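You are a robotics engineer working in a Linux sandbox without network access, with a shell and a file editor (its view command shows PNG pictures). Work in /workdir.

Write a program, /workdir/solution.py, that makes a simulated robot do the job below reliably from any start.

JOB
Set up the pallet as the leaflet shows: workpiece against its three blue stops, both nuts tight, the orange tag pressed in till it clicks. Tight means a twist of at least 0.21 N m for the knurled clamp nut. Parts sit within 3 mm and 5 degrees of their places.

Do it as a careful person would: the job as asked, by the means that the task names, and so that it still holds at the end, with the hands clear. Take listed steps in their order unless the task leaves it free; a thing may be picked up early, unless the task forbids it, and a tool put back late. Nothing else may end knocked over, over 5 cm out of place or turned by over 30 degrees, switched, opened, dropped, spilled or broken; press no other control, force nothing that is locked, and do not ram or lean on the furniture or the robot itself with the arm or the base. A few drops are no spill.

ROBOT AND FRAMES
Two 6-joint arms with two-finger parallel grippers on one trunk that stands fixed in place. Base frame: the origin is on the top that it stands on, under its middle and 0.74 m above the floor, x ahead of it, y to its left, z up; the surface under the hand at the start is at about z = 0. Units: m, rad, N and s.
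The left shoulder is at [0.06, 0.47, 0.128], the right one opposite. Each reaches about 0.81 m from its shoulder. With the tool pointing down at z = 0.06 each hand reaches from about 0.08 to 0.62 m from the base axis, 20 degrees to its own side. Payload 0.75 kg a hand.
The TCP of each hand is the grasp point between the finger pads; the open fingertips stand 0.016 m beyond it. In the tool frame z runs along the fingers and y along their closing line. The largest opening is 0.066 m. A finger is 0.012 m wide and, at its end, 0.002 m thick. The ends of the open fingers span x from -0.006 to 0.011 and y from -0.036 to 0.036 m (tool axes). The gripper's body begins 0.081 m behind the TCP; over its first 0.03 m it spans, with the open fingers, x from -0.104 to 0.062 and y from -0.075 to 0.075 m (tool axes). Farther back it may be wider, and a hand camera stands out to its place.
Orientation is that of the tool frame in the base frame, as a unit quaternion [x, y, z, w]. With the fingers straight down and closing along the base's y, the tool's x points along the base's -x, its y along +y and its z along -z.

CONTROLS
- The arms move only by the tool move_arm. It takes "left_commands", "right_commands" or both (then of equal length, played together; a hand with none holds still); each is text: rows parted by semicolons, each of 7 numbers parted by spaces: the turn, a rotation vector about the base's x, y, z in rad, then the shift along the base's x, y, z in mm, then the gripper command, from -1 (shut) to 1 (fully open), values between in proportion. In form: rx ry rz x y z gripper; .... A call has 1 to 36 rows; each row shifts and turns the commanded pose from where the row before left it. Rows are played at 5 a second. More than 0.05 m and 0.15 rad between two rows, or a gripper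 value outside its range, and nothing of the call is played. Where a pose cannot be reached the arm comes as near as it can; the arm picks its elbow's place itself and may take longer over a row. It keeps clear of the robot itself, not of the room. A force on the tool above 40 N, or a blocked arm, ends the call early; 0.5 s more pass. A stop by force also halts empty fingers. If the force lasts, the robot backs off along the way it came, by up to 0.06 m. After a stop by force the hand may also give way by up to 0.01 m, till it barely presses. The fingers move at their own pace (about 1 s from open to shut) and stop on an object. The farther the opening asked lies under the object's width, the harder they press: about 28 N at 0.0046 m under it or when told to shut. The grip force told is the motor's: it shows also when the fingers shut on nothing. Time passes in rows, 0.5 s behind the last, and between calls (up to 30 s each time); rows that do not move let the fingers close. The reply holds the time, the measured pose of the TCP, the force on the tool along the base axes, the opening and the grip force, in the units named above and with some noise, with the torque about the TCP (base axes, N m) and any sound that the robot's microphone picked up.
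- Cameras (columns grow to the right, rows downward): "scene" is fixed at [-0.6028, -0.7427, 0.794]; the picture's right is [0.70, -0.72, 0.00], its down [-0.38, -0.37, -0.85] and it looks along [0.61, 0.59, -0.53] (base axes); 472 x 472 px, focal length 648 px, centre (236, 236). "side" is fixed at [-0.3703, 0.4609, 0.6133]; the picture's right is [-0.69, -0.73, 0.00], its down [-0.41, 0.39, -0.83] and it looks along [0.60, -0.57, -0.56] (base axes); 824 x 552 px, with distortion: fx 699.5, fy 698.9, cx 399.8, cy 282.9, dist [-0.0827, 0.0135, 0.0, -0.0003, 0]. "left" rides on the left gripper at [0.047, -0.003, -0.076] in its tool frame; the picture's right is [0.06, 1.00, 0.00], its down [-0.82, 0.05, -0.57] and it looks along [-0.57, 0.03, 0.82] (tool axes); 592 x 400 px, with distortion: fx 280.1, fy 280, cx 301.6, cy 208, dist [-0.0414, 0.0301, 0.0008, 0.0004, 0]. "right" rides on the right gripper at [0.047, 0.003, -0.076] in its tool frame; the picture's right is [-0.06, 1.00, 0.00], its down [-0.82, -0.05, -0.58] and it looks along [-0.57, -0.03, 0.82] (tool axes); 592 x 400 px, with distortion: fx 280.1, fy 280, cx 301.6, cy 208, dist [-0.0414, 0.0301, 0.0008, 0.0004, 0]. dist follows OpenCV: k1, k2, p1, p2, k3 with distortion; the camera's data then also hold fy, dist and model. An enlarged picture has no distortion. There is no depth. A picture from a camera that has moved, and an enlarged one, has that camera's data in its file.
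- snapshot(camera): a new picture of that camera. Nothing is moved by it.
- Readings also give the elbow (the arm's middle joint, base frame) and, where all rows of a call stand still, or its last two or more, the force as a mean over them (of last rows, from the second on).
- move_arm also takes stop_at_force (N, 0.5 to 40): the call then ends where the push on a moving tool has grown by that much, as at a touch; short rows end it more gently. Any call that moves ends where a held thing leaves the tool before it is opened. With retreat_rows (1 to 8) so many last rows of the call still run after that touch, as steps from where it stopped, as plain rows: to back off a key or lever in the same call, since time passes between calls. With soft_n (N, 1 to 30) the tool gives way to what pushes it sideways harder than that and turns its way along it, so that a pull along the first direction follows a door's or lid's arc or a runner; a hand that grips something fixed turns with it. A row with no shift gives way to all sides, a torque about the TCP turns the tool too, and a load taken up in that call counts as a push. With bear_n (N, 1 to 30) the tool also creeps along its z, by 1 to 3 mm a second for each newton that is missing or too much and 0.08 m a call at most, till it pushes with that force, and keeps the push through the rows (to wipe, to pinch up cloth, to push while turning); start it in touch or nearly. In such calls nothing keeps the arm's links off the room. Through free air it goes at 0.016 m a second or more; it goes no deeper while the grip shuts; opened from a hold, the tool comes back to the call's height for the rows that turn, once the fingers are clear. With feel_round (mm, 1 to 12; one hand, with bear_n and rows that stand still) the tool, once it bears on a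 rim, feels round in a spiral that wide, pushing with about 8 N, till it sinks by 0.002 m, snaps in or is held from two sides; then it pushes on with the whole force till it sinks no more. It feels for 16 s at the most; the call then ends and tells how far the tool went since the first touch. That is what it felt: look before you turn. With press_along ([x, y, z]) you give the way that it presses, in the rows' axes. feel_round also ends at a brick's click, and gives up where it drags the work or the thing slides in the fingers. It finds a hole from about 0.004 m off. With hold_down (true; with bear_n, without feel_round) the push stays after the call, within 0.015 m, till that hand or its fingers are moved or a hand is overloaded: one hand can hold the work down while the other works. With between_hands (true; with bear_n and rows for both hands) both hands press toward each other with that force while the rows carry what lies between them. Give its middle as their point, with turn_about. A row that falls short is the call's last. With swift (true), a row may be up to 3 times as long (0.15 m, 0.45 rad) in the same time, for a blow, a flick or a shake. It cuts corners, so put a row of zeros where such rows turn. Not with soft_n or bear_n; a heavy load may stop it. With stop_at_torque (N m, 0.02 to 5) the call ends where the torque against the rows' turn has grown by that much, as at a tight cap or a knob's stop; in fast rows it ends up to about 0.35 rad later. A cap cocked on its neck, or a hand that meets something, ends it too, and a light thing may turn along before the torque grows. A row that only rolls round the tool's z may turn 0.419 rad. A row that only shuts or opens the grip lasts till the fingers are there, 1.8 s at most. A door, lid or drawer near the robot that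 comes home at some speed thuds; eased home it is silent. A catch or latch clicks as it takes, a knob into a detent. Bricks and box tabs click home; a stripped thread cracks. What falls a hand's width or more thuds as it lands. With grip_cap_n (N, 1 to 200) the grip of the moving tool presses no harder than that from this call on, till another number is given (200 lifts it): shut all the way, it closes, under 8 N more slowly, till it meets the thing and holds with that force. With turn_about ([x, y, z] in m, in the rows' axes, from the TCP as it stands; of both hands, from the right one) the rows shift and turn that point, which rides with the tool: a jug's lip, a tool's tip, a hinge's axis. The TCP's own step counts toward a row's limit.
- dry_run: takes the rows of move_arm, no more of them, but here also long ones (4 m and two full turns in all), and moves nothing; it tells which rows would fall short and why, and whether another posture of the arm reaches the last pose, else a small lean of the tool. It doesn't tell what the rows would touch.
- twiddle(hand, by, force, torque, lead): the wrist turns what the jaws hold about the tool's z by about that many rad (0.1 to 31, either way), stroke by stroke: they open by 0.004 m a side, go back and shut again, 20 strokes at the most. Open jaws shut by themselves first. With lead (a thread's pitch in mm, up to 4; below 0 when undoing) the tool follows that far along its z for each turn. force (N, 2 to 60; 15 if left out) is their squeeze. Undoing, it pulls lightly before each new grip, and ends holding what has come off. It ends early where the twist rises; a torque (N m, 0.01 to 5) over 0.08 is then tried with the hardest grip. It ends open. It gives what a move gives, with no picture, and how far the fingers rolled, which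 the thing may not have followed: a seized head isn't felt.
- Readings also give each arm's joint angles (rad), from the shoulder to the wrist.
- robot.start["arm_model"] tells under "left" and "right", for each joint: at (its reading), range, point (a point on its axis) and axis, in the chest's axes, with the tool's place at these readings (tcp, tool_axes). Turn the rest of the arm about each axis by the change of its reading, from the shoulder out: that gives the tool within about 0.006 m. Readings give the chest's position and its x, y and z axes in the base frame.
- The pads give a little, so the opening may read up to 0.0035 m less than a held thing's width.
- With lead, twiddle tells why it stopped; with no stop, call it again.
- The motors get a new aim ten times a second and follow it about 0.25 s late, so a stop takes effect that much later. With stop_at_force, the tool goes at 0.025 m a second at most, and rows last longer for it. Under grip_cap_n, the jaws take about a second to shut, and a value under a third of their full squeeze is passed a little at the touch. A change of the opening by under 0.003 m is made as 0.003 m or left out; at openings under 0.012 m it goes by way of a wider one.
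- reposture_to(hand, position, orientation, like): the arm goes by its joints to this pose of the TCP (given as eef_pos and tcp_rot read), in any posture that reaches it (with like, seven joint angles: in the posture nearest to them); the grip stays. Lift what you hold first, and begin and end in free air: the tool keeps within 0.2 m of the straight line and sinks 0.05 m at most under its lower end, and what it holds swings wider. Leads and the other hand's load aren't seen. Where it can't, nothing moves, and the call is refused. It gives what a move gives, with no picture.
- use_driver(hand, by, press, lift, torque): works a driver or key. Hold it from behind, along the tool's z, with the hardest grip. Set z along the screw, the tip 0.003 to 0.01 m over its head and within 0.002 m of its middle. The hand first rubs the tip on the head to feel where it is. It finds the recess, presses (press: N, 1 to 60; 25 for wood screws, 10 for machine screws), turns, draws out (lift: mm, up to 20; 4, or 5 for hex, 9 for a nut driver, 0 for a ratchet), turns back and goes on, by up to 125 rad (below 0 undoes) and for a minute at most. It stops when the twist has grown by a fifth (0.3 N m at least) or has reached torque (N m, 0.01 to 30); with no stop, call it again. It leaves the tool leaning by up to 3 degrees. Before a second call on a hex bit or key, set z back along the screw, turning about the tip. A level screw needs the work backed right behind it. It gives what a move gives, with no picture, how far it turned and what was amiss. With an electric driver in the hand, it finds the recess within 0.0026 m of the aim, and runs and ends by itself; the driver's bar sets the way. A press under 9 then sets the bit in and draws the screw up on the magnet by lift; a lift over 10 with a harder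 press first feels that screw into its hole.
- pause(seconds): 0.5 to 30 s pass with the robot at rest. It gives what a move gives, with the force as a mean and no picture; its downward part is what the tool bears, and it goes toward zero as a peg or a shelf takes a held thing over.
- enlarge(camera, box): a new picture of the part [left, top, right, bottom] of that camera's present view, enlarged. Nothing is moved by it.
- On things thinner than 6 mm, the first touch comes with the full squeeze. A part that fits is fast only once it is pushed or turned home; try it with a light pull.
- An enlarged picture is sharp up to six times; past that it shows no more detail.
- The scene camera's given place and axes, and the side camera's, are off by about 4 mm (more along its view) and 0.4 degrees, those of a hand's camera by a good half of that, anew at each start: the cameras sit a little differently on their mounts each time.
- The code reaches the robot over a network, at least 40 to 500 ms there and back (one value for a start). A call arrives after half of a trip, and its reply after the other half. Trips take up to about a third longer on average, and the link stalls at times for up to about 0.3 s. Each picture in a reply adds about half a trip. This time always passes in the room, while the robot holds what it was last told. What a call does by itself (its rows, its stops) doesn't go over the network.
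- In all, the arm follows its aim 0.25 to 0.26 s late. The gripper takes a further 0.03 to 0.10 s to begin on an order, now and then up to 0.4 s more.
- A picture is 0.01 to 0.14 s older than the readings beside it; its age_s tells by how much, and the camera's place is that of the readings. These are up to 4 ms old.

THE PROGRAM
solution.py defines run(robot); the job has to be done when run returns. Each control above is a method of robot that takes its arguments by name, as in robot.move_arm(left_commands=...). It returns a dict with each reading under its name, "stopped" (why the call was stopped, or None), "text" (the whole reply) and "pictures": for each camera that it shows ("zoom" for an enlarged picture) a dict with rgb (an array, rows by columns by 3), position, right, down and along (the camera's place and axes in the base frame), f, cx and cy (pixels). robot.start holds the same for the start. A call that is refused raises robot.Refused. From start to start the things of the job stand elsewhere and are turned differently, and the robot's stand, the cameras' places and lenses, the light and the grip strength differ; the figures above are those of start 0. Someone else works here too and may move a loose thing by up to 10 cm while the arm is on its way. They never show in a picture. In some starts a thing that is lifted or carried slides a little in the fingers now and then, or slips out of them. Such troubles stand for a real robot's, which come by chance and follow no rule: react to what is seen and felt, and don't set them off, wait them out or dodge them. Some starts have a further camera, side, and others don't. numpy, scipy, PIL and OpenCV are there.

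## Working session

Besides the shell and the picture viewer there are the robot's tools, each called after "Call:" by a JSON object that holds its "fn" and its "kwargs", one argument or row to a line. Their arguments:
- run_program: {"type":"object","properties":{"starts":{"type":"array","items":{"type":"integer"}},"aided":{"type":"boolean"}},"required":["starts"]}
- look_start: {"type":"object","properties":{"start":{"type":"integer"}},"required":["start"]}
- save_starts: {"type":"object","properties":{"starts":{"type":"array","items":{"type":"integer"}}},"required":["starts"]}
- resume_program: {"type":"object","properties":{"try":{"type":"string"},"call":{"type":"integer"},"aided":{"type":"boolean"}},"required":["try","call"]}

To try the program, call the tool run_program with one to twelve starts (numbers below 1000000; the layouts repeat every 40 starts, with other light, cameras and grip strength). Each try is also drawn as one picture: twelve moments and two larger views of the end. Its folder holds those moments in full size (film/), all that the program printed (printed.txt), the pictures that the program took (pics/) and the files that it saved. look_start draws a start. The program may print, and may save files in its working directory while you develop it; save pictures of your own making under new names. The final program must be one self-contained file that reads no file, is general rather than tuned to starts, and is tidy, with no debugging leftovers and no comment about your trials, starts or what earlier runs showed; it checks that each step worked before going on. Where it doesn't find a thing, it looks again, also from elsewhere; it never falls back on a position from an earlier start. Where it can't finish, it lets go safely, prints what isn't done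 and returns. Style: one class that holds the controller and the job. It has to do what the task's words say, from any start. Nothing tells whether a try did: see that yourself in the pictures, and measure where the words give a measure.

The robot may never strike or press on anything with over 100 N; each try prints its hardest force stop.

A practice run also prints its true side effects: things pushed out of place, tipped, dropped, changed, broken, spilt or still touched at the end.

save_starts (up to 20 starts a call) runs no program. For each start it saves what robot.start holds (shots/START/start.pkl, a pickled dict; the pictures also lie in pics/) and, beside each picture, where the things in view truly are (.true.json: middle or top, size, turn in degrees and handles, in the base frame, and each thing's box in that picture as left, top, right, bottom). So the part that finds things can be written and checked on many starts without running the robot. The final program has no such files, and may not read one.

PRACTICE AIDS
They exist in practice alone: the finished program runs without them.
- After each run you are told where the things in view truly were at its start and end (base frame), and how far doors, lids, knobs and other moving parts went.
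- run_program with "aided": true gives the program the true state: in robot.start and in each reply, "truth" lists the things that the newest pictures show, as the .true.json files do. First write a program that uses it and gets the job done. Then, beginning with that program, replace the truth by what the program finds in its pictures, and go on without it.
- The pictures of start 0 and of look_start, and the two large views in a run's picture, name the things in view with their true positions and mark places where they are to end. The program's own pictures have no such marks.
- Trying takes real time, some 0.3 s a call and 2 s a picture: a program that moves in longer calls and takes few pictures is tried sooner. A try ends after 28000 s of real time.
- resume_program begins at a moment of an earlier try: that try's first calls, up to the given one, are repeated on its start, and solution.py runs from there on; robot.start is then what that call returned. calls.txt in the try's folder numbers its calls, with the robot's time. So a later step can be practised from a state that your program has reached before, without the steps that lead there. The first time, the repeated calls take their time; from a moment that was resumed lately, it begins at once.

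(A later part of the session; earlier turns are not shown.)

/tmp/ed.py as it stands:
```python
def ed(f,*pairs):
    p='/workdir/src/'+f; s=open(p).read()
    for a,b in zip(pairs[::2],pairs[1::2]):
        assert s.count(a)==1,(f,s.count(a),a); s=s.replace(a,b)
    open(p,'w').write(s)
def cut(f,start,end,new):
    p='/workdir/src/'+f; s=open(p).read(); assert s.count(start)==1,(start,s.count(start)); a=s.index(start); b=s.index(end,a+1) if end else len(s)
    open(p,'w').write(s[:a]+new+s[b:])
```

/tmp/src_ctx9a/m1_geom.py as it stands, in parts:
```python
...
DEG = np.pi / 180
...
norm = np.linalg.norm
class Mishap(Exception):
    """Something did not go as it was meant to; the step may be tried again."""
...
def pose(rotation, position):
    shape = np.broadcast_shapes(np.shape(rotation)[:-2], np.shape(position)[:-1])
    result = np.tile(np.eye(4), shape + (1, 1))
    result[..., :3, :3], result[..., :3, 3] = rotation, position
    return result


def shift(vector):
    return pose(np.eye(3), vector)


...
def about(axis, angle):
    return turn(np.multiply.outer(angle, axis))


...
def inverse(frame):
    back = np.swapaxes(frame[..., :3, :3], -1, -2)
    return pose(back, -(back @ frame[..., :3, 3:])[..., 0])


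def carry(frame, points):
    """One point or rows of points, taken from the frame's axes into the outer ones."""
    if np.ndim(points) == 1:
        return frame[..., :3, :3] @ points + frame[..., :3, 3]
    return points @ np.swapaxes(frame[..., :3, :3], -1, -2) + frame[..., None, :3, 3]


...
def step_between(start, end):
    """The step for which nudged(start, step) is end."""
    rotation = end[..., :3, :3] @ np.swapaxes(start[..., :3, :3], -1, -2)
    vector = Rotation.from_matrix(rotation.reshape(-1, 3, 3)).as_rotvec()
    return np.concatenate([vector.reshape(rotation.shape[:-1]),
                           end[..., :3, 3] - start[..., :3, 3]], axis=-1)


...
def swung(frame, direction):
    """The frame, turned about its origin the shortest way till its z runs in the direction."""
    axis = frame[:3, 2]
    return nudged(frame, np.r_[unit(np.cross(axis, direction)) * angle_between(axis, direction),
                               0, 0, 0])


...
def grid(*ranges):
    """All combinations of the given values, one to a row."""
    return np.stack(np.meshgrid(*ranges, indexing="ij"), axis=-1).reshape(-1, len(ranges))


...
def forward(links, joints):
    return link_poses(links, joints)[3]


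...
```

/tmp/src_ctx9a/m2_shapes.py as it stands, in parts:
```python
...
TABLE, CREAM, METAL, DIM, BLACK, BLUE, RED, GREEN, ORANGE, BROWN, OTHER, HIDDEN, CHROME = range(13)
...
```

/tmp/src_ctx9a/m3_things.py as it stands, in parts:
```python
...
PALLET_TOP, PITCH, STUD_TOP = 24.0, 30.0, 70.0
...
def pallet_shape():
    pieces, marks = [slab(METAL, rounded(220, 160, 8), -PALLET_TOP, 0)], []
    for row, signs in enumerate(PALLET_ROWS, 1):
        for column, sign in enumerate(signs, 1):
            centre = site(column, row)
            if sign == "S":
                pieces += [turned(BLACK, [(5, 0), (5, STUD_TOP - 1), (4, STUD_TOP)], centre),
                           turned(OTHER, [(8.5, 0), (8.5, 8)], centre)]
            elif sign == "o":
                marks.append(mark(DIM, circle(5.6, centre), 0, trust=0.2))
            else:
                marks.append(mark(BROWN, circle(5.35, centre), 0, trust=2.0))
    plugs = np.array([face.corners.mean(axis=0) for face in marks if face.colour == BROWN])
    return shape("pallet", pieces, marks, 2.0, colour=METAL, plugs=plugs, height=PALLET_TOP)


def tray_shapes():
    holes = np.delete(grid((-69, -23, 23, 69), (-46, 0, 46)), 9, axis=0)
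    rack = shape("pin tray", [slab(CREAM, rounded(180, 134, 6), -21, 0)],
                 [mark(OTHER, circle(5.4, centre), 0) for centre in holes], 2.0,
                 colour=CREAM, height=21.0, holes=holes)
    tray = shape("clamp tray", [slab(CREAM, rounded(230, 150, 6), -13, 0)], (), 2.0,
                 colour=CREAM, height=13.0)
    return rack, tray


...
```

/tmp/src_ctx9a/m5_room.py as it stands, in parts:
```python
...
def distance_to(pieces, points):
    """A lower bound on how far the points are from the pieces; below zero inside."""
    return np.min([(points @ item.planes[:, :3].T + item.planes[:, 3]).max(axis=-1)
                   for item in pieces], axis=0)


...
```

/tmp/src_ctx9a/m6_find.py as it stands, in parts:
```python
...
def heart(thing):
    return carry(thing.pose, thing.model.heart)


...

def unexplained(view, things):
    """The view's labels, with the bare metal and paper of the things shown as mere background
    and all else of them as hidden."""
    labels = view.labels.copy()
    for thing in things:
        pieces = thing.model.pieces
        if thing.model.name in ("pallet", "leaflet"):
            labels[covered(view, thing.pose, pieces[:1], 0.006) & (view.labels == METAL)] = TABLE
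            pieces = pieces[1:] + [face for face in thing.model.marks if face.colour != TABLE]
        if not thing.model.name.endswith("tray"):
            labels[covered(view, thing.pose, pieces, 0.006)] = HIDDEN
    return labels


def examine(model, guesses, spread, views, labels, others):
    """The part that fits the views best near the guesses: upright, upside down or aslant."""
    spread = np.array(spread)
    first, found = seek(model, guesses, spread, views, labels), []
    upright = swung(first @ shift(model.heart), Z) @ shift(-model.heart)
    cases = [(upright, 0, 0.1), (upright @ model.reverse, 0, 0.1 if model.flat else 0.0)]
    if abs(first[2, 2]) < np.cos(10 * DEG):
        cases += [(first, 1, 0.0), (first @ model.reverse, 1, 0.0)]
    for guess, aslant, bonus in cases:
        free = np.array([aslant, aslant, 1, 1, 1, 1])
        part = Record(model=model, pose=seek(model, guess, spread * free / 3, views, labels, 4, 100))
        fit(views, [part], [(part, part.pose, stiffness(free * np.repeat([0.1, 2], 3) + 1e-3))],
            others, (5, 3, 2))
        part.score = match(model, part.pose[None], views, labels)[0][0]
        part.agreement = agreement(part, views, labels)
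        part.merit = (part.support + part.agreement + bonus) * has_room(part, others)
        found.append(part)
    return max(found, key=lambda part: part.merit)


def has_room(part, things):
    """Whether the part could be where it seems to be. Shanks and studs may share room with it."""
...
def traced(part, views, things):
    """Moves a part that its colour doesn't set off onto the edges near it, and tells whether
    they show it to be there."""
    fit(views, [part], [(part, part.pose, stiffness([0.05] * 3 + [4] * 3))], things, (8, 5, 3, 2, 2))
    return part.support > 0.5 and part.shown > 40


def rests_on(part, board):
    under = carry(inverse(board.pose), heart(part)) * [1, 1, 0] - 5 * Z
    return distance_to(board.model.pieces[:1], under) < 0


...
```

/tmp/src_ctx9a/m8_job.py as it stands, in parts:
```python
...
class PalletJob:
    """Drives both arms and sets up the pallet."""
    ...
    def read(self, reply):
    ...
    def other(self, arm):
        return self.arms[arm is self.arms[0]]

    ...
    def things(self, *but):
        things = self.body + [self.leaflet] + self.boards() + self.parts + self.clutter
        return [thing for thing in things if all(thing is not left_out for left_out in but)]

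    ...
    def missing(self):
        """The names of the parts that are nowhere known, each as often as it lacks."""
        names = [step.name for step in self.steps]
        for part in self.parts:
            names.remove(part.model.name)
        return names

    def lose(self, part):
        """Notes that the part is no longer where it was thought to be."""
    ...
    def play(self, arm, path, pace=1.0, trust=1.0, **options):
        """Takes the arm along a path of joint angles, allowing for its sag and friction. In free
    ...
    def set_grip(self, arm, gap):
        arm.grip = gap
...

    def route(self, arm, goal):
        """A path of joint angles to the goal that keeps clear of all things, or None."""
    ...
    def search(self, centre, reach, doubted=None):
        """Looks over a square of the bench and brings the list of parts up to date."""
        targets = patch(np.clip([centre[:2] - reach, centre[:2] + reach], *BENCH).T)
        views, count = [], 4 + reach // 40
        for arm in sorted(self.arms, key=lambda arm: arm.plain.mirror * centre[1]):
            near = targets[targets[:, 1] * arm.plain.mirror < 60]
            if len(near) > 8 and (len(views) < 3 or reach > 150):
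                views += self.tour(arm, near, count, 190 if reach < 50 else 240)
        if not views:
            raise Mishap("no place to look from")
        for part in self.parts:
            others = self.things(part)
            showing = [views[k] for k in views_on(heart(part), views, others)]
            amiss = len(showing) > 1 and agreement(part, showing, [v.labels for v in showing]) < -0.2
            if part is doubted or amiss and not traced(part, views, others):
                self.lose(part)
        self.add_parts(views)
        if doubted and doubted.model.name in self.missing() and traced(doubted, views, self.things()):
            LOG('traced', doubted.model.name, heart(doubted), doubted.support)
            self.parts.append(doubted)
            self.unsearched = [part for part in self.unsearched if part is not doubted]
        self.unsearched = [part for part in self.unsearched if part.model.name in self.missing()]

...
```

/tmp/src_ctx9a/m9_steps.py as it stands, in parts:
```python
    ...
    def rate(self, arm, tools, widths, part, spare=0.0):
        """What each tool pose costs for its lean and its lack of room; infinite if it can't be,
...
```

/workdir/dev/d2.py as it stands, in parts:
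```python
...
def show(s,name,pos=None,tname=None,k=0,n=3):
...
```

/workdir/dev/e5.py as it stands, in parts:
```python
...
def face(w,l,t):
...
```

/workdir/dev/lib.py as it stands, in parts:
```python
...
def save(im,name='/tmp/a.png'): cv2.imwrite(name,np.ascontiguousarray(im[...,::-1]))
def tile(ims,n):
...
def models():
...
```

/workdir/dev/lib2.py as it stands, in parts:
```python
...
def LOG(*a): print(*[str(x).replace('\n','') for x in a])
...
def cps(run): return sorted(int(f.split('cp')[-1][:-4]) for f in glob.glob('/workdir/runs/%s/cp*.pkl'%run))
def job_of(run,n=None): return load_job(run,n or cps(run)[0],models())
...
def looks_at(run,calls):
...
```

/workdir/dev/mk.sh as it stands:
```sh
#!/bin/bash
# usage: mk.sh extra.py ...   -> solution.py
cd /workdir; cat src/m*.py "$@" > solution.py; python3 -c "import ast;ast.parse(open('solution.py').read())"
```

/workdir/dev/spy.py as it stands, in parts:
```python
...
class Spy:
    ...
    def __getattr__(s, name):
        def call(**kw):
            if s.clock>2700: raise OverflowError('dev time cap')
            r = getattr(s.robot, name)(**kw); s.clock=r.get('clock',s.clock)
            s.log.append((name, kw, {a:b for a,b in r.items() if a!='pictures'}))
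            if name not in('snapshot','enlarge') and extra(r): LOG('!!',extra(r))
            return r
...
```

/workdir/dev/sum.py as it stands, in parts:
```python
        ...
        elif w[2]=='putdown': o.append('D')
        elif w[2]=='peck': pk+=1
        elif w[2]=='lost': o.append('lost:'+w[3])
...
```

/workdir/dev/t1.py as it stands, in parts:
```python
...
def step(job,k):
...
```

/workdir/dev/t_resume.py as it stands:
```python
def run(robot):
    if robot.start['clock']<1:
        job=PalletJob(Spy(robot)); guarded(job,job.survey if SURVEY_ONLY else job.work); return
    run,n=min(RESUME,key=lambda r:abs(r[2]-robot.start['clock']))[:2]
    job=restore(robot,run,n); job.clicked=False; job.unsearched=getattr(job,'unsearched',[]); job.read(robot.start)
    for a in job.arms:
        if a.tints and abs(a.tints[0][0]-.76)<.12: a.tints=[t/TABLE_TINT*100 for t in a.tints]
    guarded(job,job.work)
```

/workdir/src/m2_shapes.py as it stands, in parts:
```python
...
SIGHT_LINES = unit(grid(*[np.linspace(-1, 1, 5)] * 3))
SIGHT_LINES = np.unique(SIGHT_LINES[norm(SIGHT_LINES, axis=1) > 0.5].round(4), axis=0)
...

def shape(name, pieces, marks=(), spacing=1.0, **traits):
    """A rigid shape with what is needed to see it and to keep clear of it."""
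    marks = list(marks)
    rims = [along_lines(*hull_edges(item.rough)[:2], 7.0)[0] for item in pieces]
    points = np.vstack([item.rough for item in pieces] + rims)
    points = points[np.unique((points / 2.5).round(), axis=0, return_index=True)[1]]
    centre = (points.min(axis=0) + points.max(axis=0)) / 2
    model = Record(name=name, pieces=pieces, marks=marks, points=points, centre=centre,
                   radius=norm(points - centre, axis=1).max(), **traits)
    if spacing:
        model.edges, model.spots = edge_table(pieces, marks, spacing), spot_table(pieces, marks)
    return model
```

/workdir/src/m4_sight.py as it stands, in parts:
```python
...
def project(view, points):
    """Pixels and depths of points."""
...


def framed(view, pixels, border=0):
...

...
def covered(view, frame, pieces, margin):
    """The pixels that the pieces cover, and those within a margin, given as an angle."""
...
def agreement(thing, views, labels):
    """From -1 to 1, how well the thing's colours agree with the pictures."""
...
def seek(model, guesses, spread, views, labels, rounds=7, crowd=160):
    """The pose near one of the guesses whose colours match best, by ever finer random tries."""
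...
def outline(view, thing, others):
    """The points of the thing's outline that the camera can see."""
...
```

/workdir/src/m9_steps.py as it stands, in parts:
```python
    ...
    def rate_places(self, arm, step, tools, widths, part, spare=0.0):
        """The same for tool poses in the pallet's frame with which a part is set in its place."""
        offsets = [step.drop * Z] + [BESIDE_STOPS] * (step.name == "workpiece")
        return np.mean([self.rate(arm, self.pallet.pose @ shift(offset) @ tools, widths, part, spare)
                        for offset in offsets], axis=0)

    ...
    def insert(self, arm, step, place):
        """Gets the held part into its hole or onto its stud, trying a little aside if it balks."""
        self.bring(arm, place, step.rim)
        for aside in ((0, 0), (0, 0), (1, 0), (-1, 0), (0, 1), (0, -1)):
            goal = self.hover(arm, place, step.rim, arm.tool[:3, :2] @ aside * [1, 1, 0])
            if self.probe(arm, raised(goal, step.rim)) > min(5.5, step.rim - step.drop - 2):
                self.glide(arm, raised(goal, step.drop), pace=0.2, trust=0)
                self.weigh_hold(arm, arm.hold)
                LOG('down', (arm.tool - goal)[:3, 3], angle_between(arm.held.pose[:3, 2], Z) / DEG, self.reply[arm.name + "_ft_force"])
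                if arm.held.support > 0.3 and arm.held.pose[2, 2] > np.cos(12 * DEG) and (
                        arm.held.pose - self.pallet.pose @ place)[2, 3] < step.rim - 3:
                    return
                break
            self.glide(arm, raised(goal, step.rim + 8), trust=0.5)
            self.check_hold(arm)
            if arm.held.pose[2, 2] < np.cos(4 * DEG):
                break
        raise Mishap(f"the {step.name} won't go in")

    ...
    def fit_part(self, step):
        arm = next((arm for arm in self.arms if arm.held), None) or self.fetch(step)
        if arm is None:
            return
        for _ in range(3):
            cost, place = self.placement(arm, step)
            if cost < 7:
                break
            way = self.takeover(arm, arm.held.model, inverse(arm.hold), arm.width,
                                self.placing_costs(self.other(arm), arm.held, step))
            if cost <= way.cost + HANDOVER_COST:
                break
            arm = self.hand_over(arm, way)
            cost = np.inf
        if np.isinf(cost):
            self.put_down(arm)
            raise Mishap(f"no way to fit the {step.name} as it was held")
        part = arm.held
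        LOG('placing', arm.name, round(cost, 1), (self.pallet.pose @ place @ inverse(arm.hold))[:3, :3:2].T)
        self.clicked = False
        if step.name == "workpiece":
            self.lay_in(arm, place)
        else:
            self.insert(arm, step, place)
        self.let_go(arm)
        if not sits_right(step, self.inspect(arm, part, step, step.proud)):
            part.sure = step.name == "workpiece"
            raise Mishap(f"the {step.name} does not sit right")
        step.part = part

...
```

View /tmp/a.png

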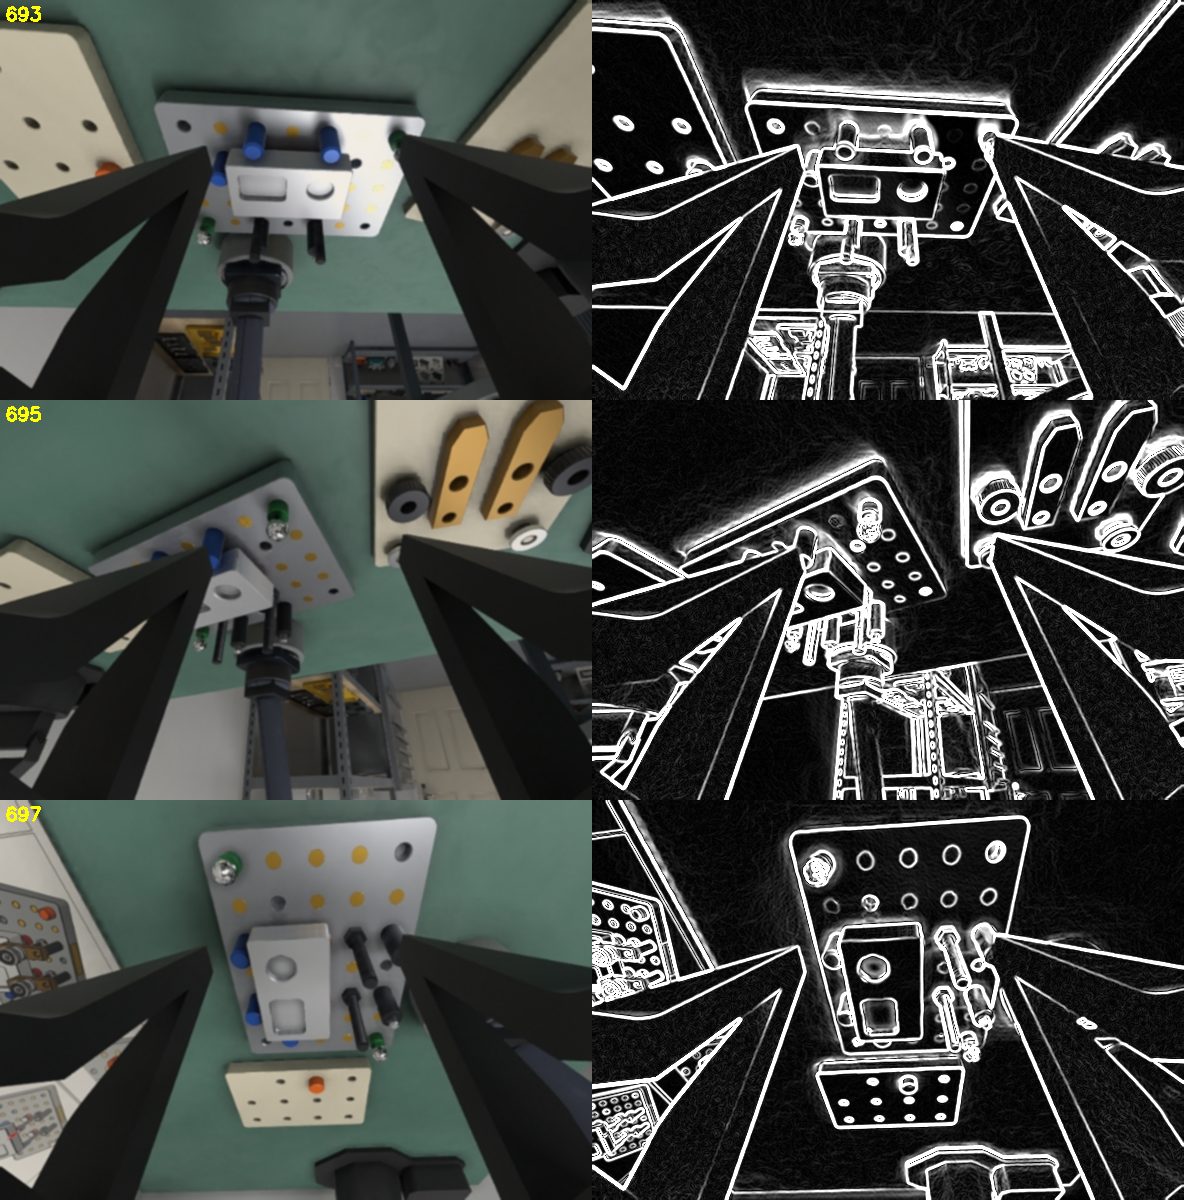

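```bash
cd /workdir; cat > /tmp/e2.py <<'E'
exec(open('dev/ed.py').read())
cut('m6_find.py','def unexplained(','def examine(','''def unexplained(view, things):
    """The view's labels, with what the things account for shown as hidden or as bare background.
    Parts that lie on the flat ones still show."""
    labels = view.labels.copy()
    for thing in things:
        model, pieces = thing.model, thing.model.pieces
        if model.name in ("pallet", "leaflet", "workpiece", "strap"):
            own = view.labels == model.colour
            labels[covered(view, thing.pose, pieces, 0.006) & own] = HIDDEN if model.flat else BARE
            pieces = pieces[1:] * (not model.flat) + [face for face in model.marks if face.colour != TABLE]
        if not model.name.endswith("tray"):
            labels[covered(view, thing.pose, pieces, 0.006)] = HIDDEN
    return labels


''')
ed('m6_find.py','''    if abs(first[2, 2]) < np.cos(10 * DEG):
        cases += [(first, 1, 0.0), (first @ model.reverse, 1, 0.0)]
''','''    if abs(first[2, 2]) < np.cos(10 * DEG):
        cases += [(first, 1, 0.0), (first @ model.reverse, 1, 0.0)]
    if abs(first[2, 2]) < np.cos(45 * DEG) and not model.flat:
        lying = swung(first @ shift(model.heart), first[:3, 2] * [1, 1, 0]) @ shift(-model.heart)
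        cases += [(lying, 0, 0.05), (lying @ model.reverse, 0, 0.05)]
''','upright, upside down or aslant."""','upright, upside down, lying or aslant."""')
ed('m6_find.py','''def rests_on(part, board):''','''def stray_edges(view, things):
    """Labels that show as metal the edges that none of the things accounts for."""
    known = view.labels == HIDDEN
    for thing in things:
        if thing.model.name in ("pallet", "workpiece"):
            known[tuple(outline(view, thing, things).pixels.round().astype(int).T[::-1])] = True
        known |= covered(view, thing.pose, thing.model.pieces[thing.model.name == "pallet":], 0) & (
            thing.model.name != "workpiece")
    known = cv2.dilate(np.uint8(known), np.ones((7, 7))) > 0
    slope = np.hypot(*np.gradient(np.log(view.rgb.mean(axis=2).clip(0) + 30)))
    away = cv2.distanceTransform(np.uint8(known | (slope < 0.03)), cv2.DIST_L2, 3)
    return np.select([known, away < 1.5, away < 4], [HIDDEN, METAL, BARE], OTHER).astype(np.uint8)


def traced_on(pallet, part, views, things):
    """The same for a metal part that may have fallen anywhere on the pallet."""
    rim = part.model.edges.points
    rim = rim[rim[:, 2] > rim[:, 2].max() - 0.1]
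    rim = rim[np.linspace(0, len(rim) - 1, 60).astype(int)]
    lines = Record(colour=METAL, spots=Record(points=rim, colours=np.full(60, METAL),
                                              shown=np.ones((len(SIGHT_LINES), 60))))
    spots = carry(pallet.pose, grid(np.arange(-100, 101, 20), np.arange(-70, 71, 20), (0, 14, 38)))
    labels = [stray_edges(view, things) for view in views]
    found = Record(model=lines, pose=seek(lines, pose(swung(part.pose, Z)[:3, :3], spots),
                                          np.repeat([0.15, 7], 3), views, labels, 8, 12000))
    part.pose = found.pose
    LOG('edges', part.model.name, heart(part), agreement(found, views, labels))
    return agreement(found, views, labels) > 0.45 and traced(part, views, things) and has_room(part, things)


def rests_on(part, board):''')
ed('m3_things.py','colour=METAL, plugs=plugs, height=PALLET_TOP)','colour=METAL, plugs=plugs, height=PALLET_TOP)',
   '''                 colour=CREAM, height=21.0, holes=holes)''','''                 colour=CREAM, height=21.0)''')
ed('m2_shapes.py','def shape(name, pieces, marks=(), spacing=1.0, **traits):','def shape(name, pieces, marks=(), spacing=1.0, flat=False, **traits):',
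   'marks=marks, points=points, centre=centre,\n','marks=marks, points=points, centre=centre, flat=flat,\n')
ed('m8_job.py','''        if doubted and doubted.model.name in self.missing() and traced(doubted, views, self.things()):
''','''        if doubted and doubted.model.name in self.missing() and (
                traced(doubted, views, self.things()) or doubted.model.colour == METAL
                and traced_on(self.pallet, doubted, views, self.things())):
''')
ed('m9_steps.py','''                if arm.held.support > 0.3 and arm.held.pose[2, 2] > np.cos(12 * DEG) and (
                        arm.held.pose - self.pallet.pose @ place)[2, 3] < step.rim - 3:''',
'''                part = arm.held
                if (max(part.support, part.agreement) > 0.3 and part.pose[2, 2] > np.cos(12 * DEG)
                        and (part.pose - self.pallet.pose @ place)[2, 3] < step.rim - 3):''',
'''        return np.mean([self.rate(arm, self.pallet.pose @ shift(offset) @ tools, widths, part, spare)
                        for offset in offsets], axis=0)''',
'''        off_pallet = distance_to(self.pallet.model.pieces[:1], carry(tools, 40 * X) * [1, 1, 0])
        return np.mean([self.rate(arm, self.pallet.pose @ shift(offset) @ tools, widths, part, spare)
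                        for offset in offsets], axis=0) + np.maximum(off_pallet, 0) / 20''',
'''        """The same for tool poses in the pallet's frame with which a part is set in its place."""''',
'''        """The same for tool poses in the pallet's frame with which a part is set in its place. The
        camera should have the pallet before it."""''')
E
python3 /tmp/e2.py; grep -n "def swung" -A8 src/m1_geom.py; grep -n "^def pose" -A10 src/m1_geom.py; cat > /tmp/a.py <<'E'
exec(open('/workdir/dev/lib2.py').read())
import time
for run,cp,rng in (('035_start12',680,range(692,706)),('035_start13',None,None)):
    if cp is None:
        t=[l.split() for l in open('/workdir/runs/%s/trace.txt'%run) if ' lost workpiece' in l][-1]; n=int(t[0]); cp=max(c for c in cps(run) if c<=n); rng=range(n+1,n+15)
    J=job_of(run,cp); J.robot=Record(base=0,log=[])
    w=[p for p in J.parts if p.model.name=='workpiece'][0]; J.lose(w); true=w.pose
    L=looks_at(run,rng); V=[l[1] for l in L]
    for k in range(4):
        w.pose=shift([30*k,20,80])@about(Z,(k-1.5)*0.2)@true; t=time.time()
        print(traced_on(J.pallet,w,V,J.things()),step_between(true,w.pose),w.support,time.time()-t)
    ws=Record(model=J.models['washer'],pose=np.eye(4))
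    print('washer',traced_on(J.pallet,ws,V,J.things()+[w]),vars(ws).get('support'))
    ims=[np.uint8([[0,0,0]]*2+[[255,255,255]]+[[0,0,0]]*8+[[0,0,160],[0,0,0],[90,90,90]])[stray_edges(v,J.things())] for v in V[:4]]
save(tile(ims,2),'/tmp/a.png')
E
rm -f /tmp/a.png; python3 /tmp/a.py
```

```text
99:def swung(frame, direction):
100-    """The frame, turned about its origin the shortest way till its z runs in the direction."""
101-    axis = frame[:3, 2]
102-    return nudged(frame, np.r_[unit(np.cross(axis, direction)) * angle_between(axis, direction),
103-                               0, 0, 0])
104-
105-
106-def levelled(frame, height):
107-    return raised(swung(frame, Z), height - frame[2, 3])
27:def pose(rotation, position):
28-    shape = np.broadcast_shapes(np.shape(rotation)[:-2], np.shape(position)[:-1])
29-    result = np.tile(np.eye(4), shape + (1, 1))
30-    result[..., :3, :3], result[..., :3, 3] = rotation, position
31-    return result
32-
33-
34-def shift(vector):
35-    return pose(np.eye(3), vector)
36-
37-
lost workpiece [165.56 -39.1   61.15]
edges workpiece [164.77 -41.07  61.38] 0.7763819095477387
True [-0.    0.    0.01 -0.46 -0.74  0.48] 0.8211816879112804 2.507740020751953
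edges workpiece [164.6  -40.73  61.79] 0.7763819095477387
True [-0.    0.    0.01 -0.46 -0.74  0.48] 0.8203996345368519 2.524172782897949
edges workpiece [164.47 -40.71  61.57] 0.7775
True [ 0.    0.    0.01 -0.46 -0.74  0.48] 0.8215803378258278 2.525653600692749
edges workpiece [165.06 -40.69  60.81] 0.7803030303030303
True [-0.    0.    0.01 -0.45 -0.74  0.48] 0.8189239630153494 2.452968120574951
edges washer [177.6  -90.21  36.65] 0.4470588235294118
washer False None
lost workpiece [164.17 -38.14  61.23]
edges workpiece [163.99 -39.06  62.12] 0.7021276595744681
True [-0.   -0.    0.01 -0.52 -0.75  0.38] 0.8557802922493123 2.3487560749053955
edges workpiece [163.85 -39.06  61.53] 0.7085561497326203
True [-0.   -0.    0.01 -0.52 -0.75  0.38] 0.8558385674444102 2.4401748180389404
edges workpiece [163.91 -38.99  62.31] 0.6931216931216931
True [-0.   -0.    0.01 -0.52 -0.75  0.38] 0.8556272339502453 2.457035779953003
edges workpiece [164.08 -38.99  61.96] 0.706989247311828
True [-0.   -0.    0.01 -0.52 -0.75  0.38] 0.8557811461740018 2.4460299015045166
edges washer [ 214.59 -122.39   17.06] 0.6700404858299596
washer False 0.17243437224658895
```

View /tmp/a.png

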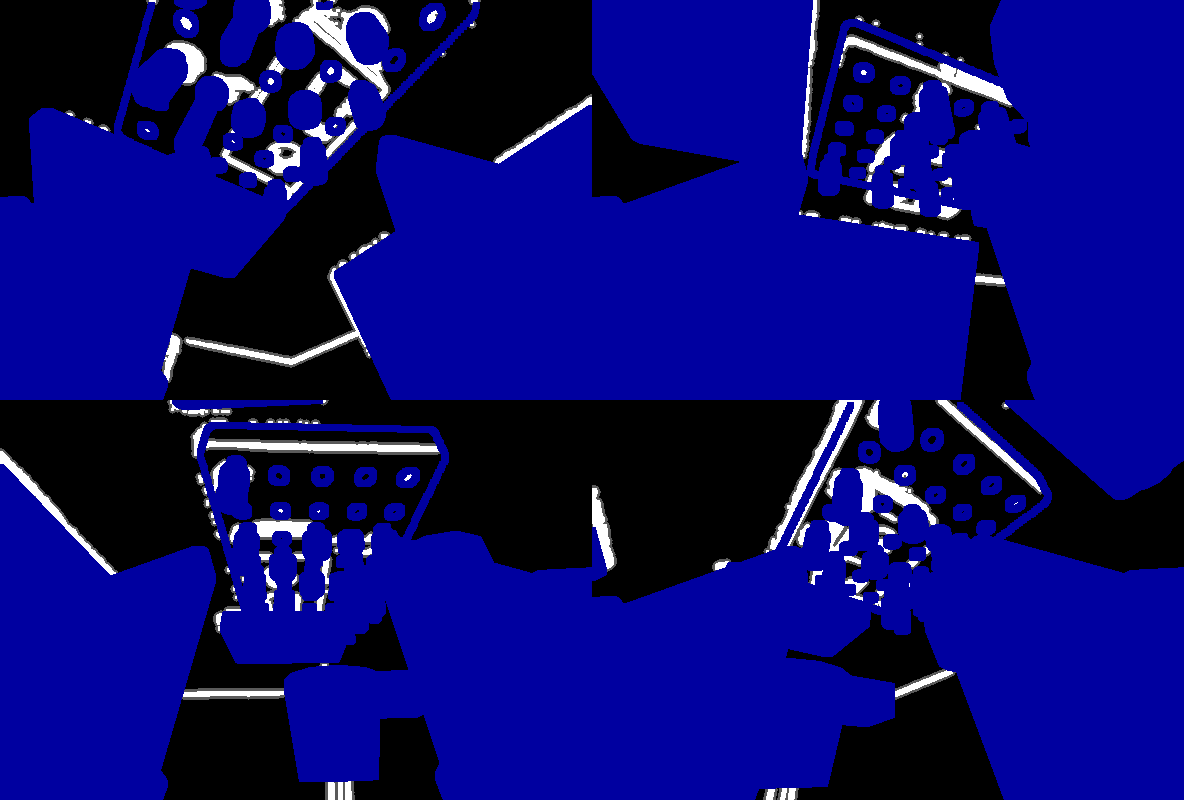

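```bash
cd /workdir; cat > /tmp/e3.py <<'E'
exec(open('dev/ed.py').read())
cut('m6_find.py','def stray_edges(','def rests_on(','''def top_rim(model):
    """Points on the edges of a shape's top face and of the holes in it."""
    return model.edges.points[abs(model.edges.points[:, 2] - model.pieces[0].corners[:, 2].max()) < 0.1]


def stray_edges(view, things):
    """Labels that show as metal the edges that none of the things accounts for."""
    known = view.labels == HIDDEN
    for thing in things:
        pieces = thing.model.pieces
        if thing.model.name in ("pallet", "workpiece"):
            pixels = np.vstack([outline(view, thing, things).pixels,
                                project(view, carry(thing.pose, top_rim(thing.model)))[0]])
            known[tuple(pixels[framed(view, pixels)].round().astype(int).T[::-1])] = True
            pieces = pieces[1:] * (not thing.model.flat) + thing.model.marks
        known |= covered(view, thing.pose, pieces, 0)
    known = cv2.dilate(np.uint8(known), np.ones((7, 7))) > 0
    slope = np.hypot(*np.gradient(np.log(view.rgb.mean(axis=2).clip(0) + 30)))
    away = cv2.distanceTransform(np.uint8(known | (slope < 0.03)), cv2.DIST_L2, 3)
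    return np.select([known, away < 1.5, away < 4], [HIDDEN, METAL, BARE], OTHER).astype(np.uint8)


def traced_on(pallet, part, views, things):
    """Seeks a metal part that may have fallen anywhere on the pallet by its edges."""
    rim = top_rim(part.model)
    rim = rim[np.linspace(0, len(rim) - 1, 60).astype(int)]
    lines = Record(colour=METAL, spots=Record(points=rim, colours=np.full(60, METAL),
                                              shown=np.ones((len(SIGHT_LINES), 60))))
    spots = carry(pallet.pose, grid(np.arange(-100, 101, 20), np.arange(-70, 71, 20), (0, 14, 38)))
    labels = [stray_edges(view, things) for view in views]
    part.pose = seek(lines, pose(swung(part.pose, Z)[:3, :3], spots), np.repeat([0.15, 7], 3),
                     views, labels, 8, 12000)
    LOG('edges', part.model.name, heart(part), agreement(Record(model=lines, pose=part.pose), views, labels))
    return (agreement(Record(model=lines, pose=part.pose), views, labels) > 0.4
            and traced(part, views, things) and has_room(part, things))


''')
E
python3 /tmp/e3.py; python3 /tmp/a.py | grep -v edges.work
cat >> dev/spy.py <<'E'
INJECT=0.0
_travel=PalletJob.travel
def travel(self,arm,goal):
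    """dev: now and then lets the held part fall on the way"""
    st=vars(self).setdefault('inject',Record(n=0,dice=np.random.default_rng(int(abs(self.pallet.pose[0,3])*1000) if self.pallet else 0),names=[]))
    if INJECT and arm.held and not self.other(arm).held and st.n<MAXDROPS and sys._getframe(1).f_code.co_name=='bring':
        name=arm.held.model.name
        if st.dice.random()<INJECT*WEIGHT.get(name,1)/(1+3*st.names.count(name)):
            path=self.route(arm,goal)
            if path is not None:
                T=forward(arm.links,path); d=np.r_[0,np.cumsum(norm(np.diff(T[:,:3,3],axis=0),axis=1))]
                k=max(2,np.searchsorted(d,d[-1]*st.dice.uniform(.45,1))+1); self.play(arm,path[:k]); st.n+=1; st.names.append(name)
                LOG('DROP',name,heart(arm.held),(inverse(self.pallet.pose)@arm.held.pose)[:3,3])
                self.set_grip(arm,min(arm.gap+10,66)); self.set_grip(arm,0)
                raise Mishap('injected: the held thing left the tool')
    return _travel(self,arm,goal)
PalletJob.travel=travel
MAXDROPS=5; WEIGHT={'workpiece':4,'washer':3,'nut':2,'strap':2,'tag':2}
E
sed -i 's/if s.clock>2700/if s.clock>CAP/; s/^SPY=\[\]; /CAP=2700; SPY=[]; /' dev/spy.py
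sed -i "s/        elif w\[2\]=='peck'/        elif w[2]=='DROP': o.append('DROP:'+w[3])\n        elif w[2]=='traced': o.append('T')\n        elif w[2]=='peck'/" dev/sum.py
echo "SURVEY_ONLY=False; RESUME=[]; INJECT=0.085; CAP=3000" > /tmp/r.py; dev/mk.sh dev/spy.py /tmp/r.py dev/t_resume.py
```

```text
lost workpiece [165.56 -39.1   61.15]
True [-0.    0.    0.01 -0.45 -0.74  0.48] 0.8195304164378854 2.4705588817596436
True [-0.    0.    0.01 -0.45 -0.74  0.48] 0.8195899086778439 2.3803439140319824
True [-0.    0.    0.01 -0.46 -0.74  0.48] 0.8203996381717086 2.309406042098999
True [-0.    0.    0.01 -0.45 -0.74  0.48] 0.8200688146072294 2.3248515129089355
edges washer [204.08 -71.07  23.6 ] 0.46634615384615385
washer False 0.3873560417120212
lost workpiece [164.17 -38.14  61.23]
True [-0.   -0.    0.01 -0.51 -0.75  0.38] 0.8552122053002069 2.3578078746795654
True [-0.   -0.    0.01 -0.52 -0.75  0.38] 0.8550800454662222 2.3969600200653076
True [-0.   -0.    0.01 -0.51 -0.75  0.38] 0.8560647485706163 2.4479715824127197
True [-0.   -0.    0.01 -0.51 -0.75  0.38] 0.8551594918269138 2.6140055656433105
edges washer [201.67 -26.46  28.59] 0.7058823529411765
washer False 0.2751709827061807
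```

```bash
cd /workdir; echo "SURVEY_ONLY=False; RESUME=[]; INJECT=0.11; CAP=3000" > /tmp/r.py; dev/mk.sh dev/spy.py /tmp/r.py dev/t_resume.py
```

```text
(no output)
```

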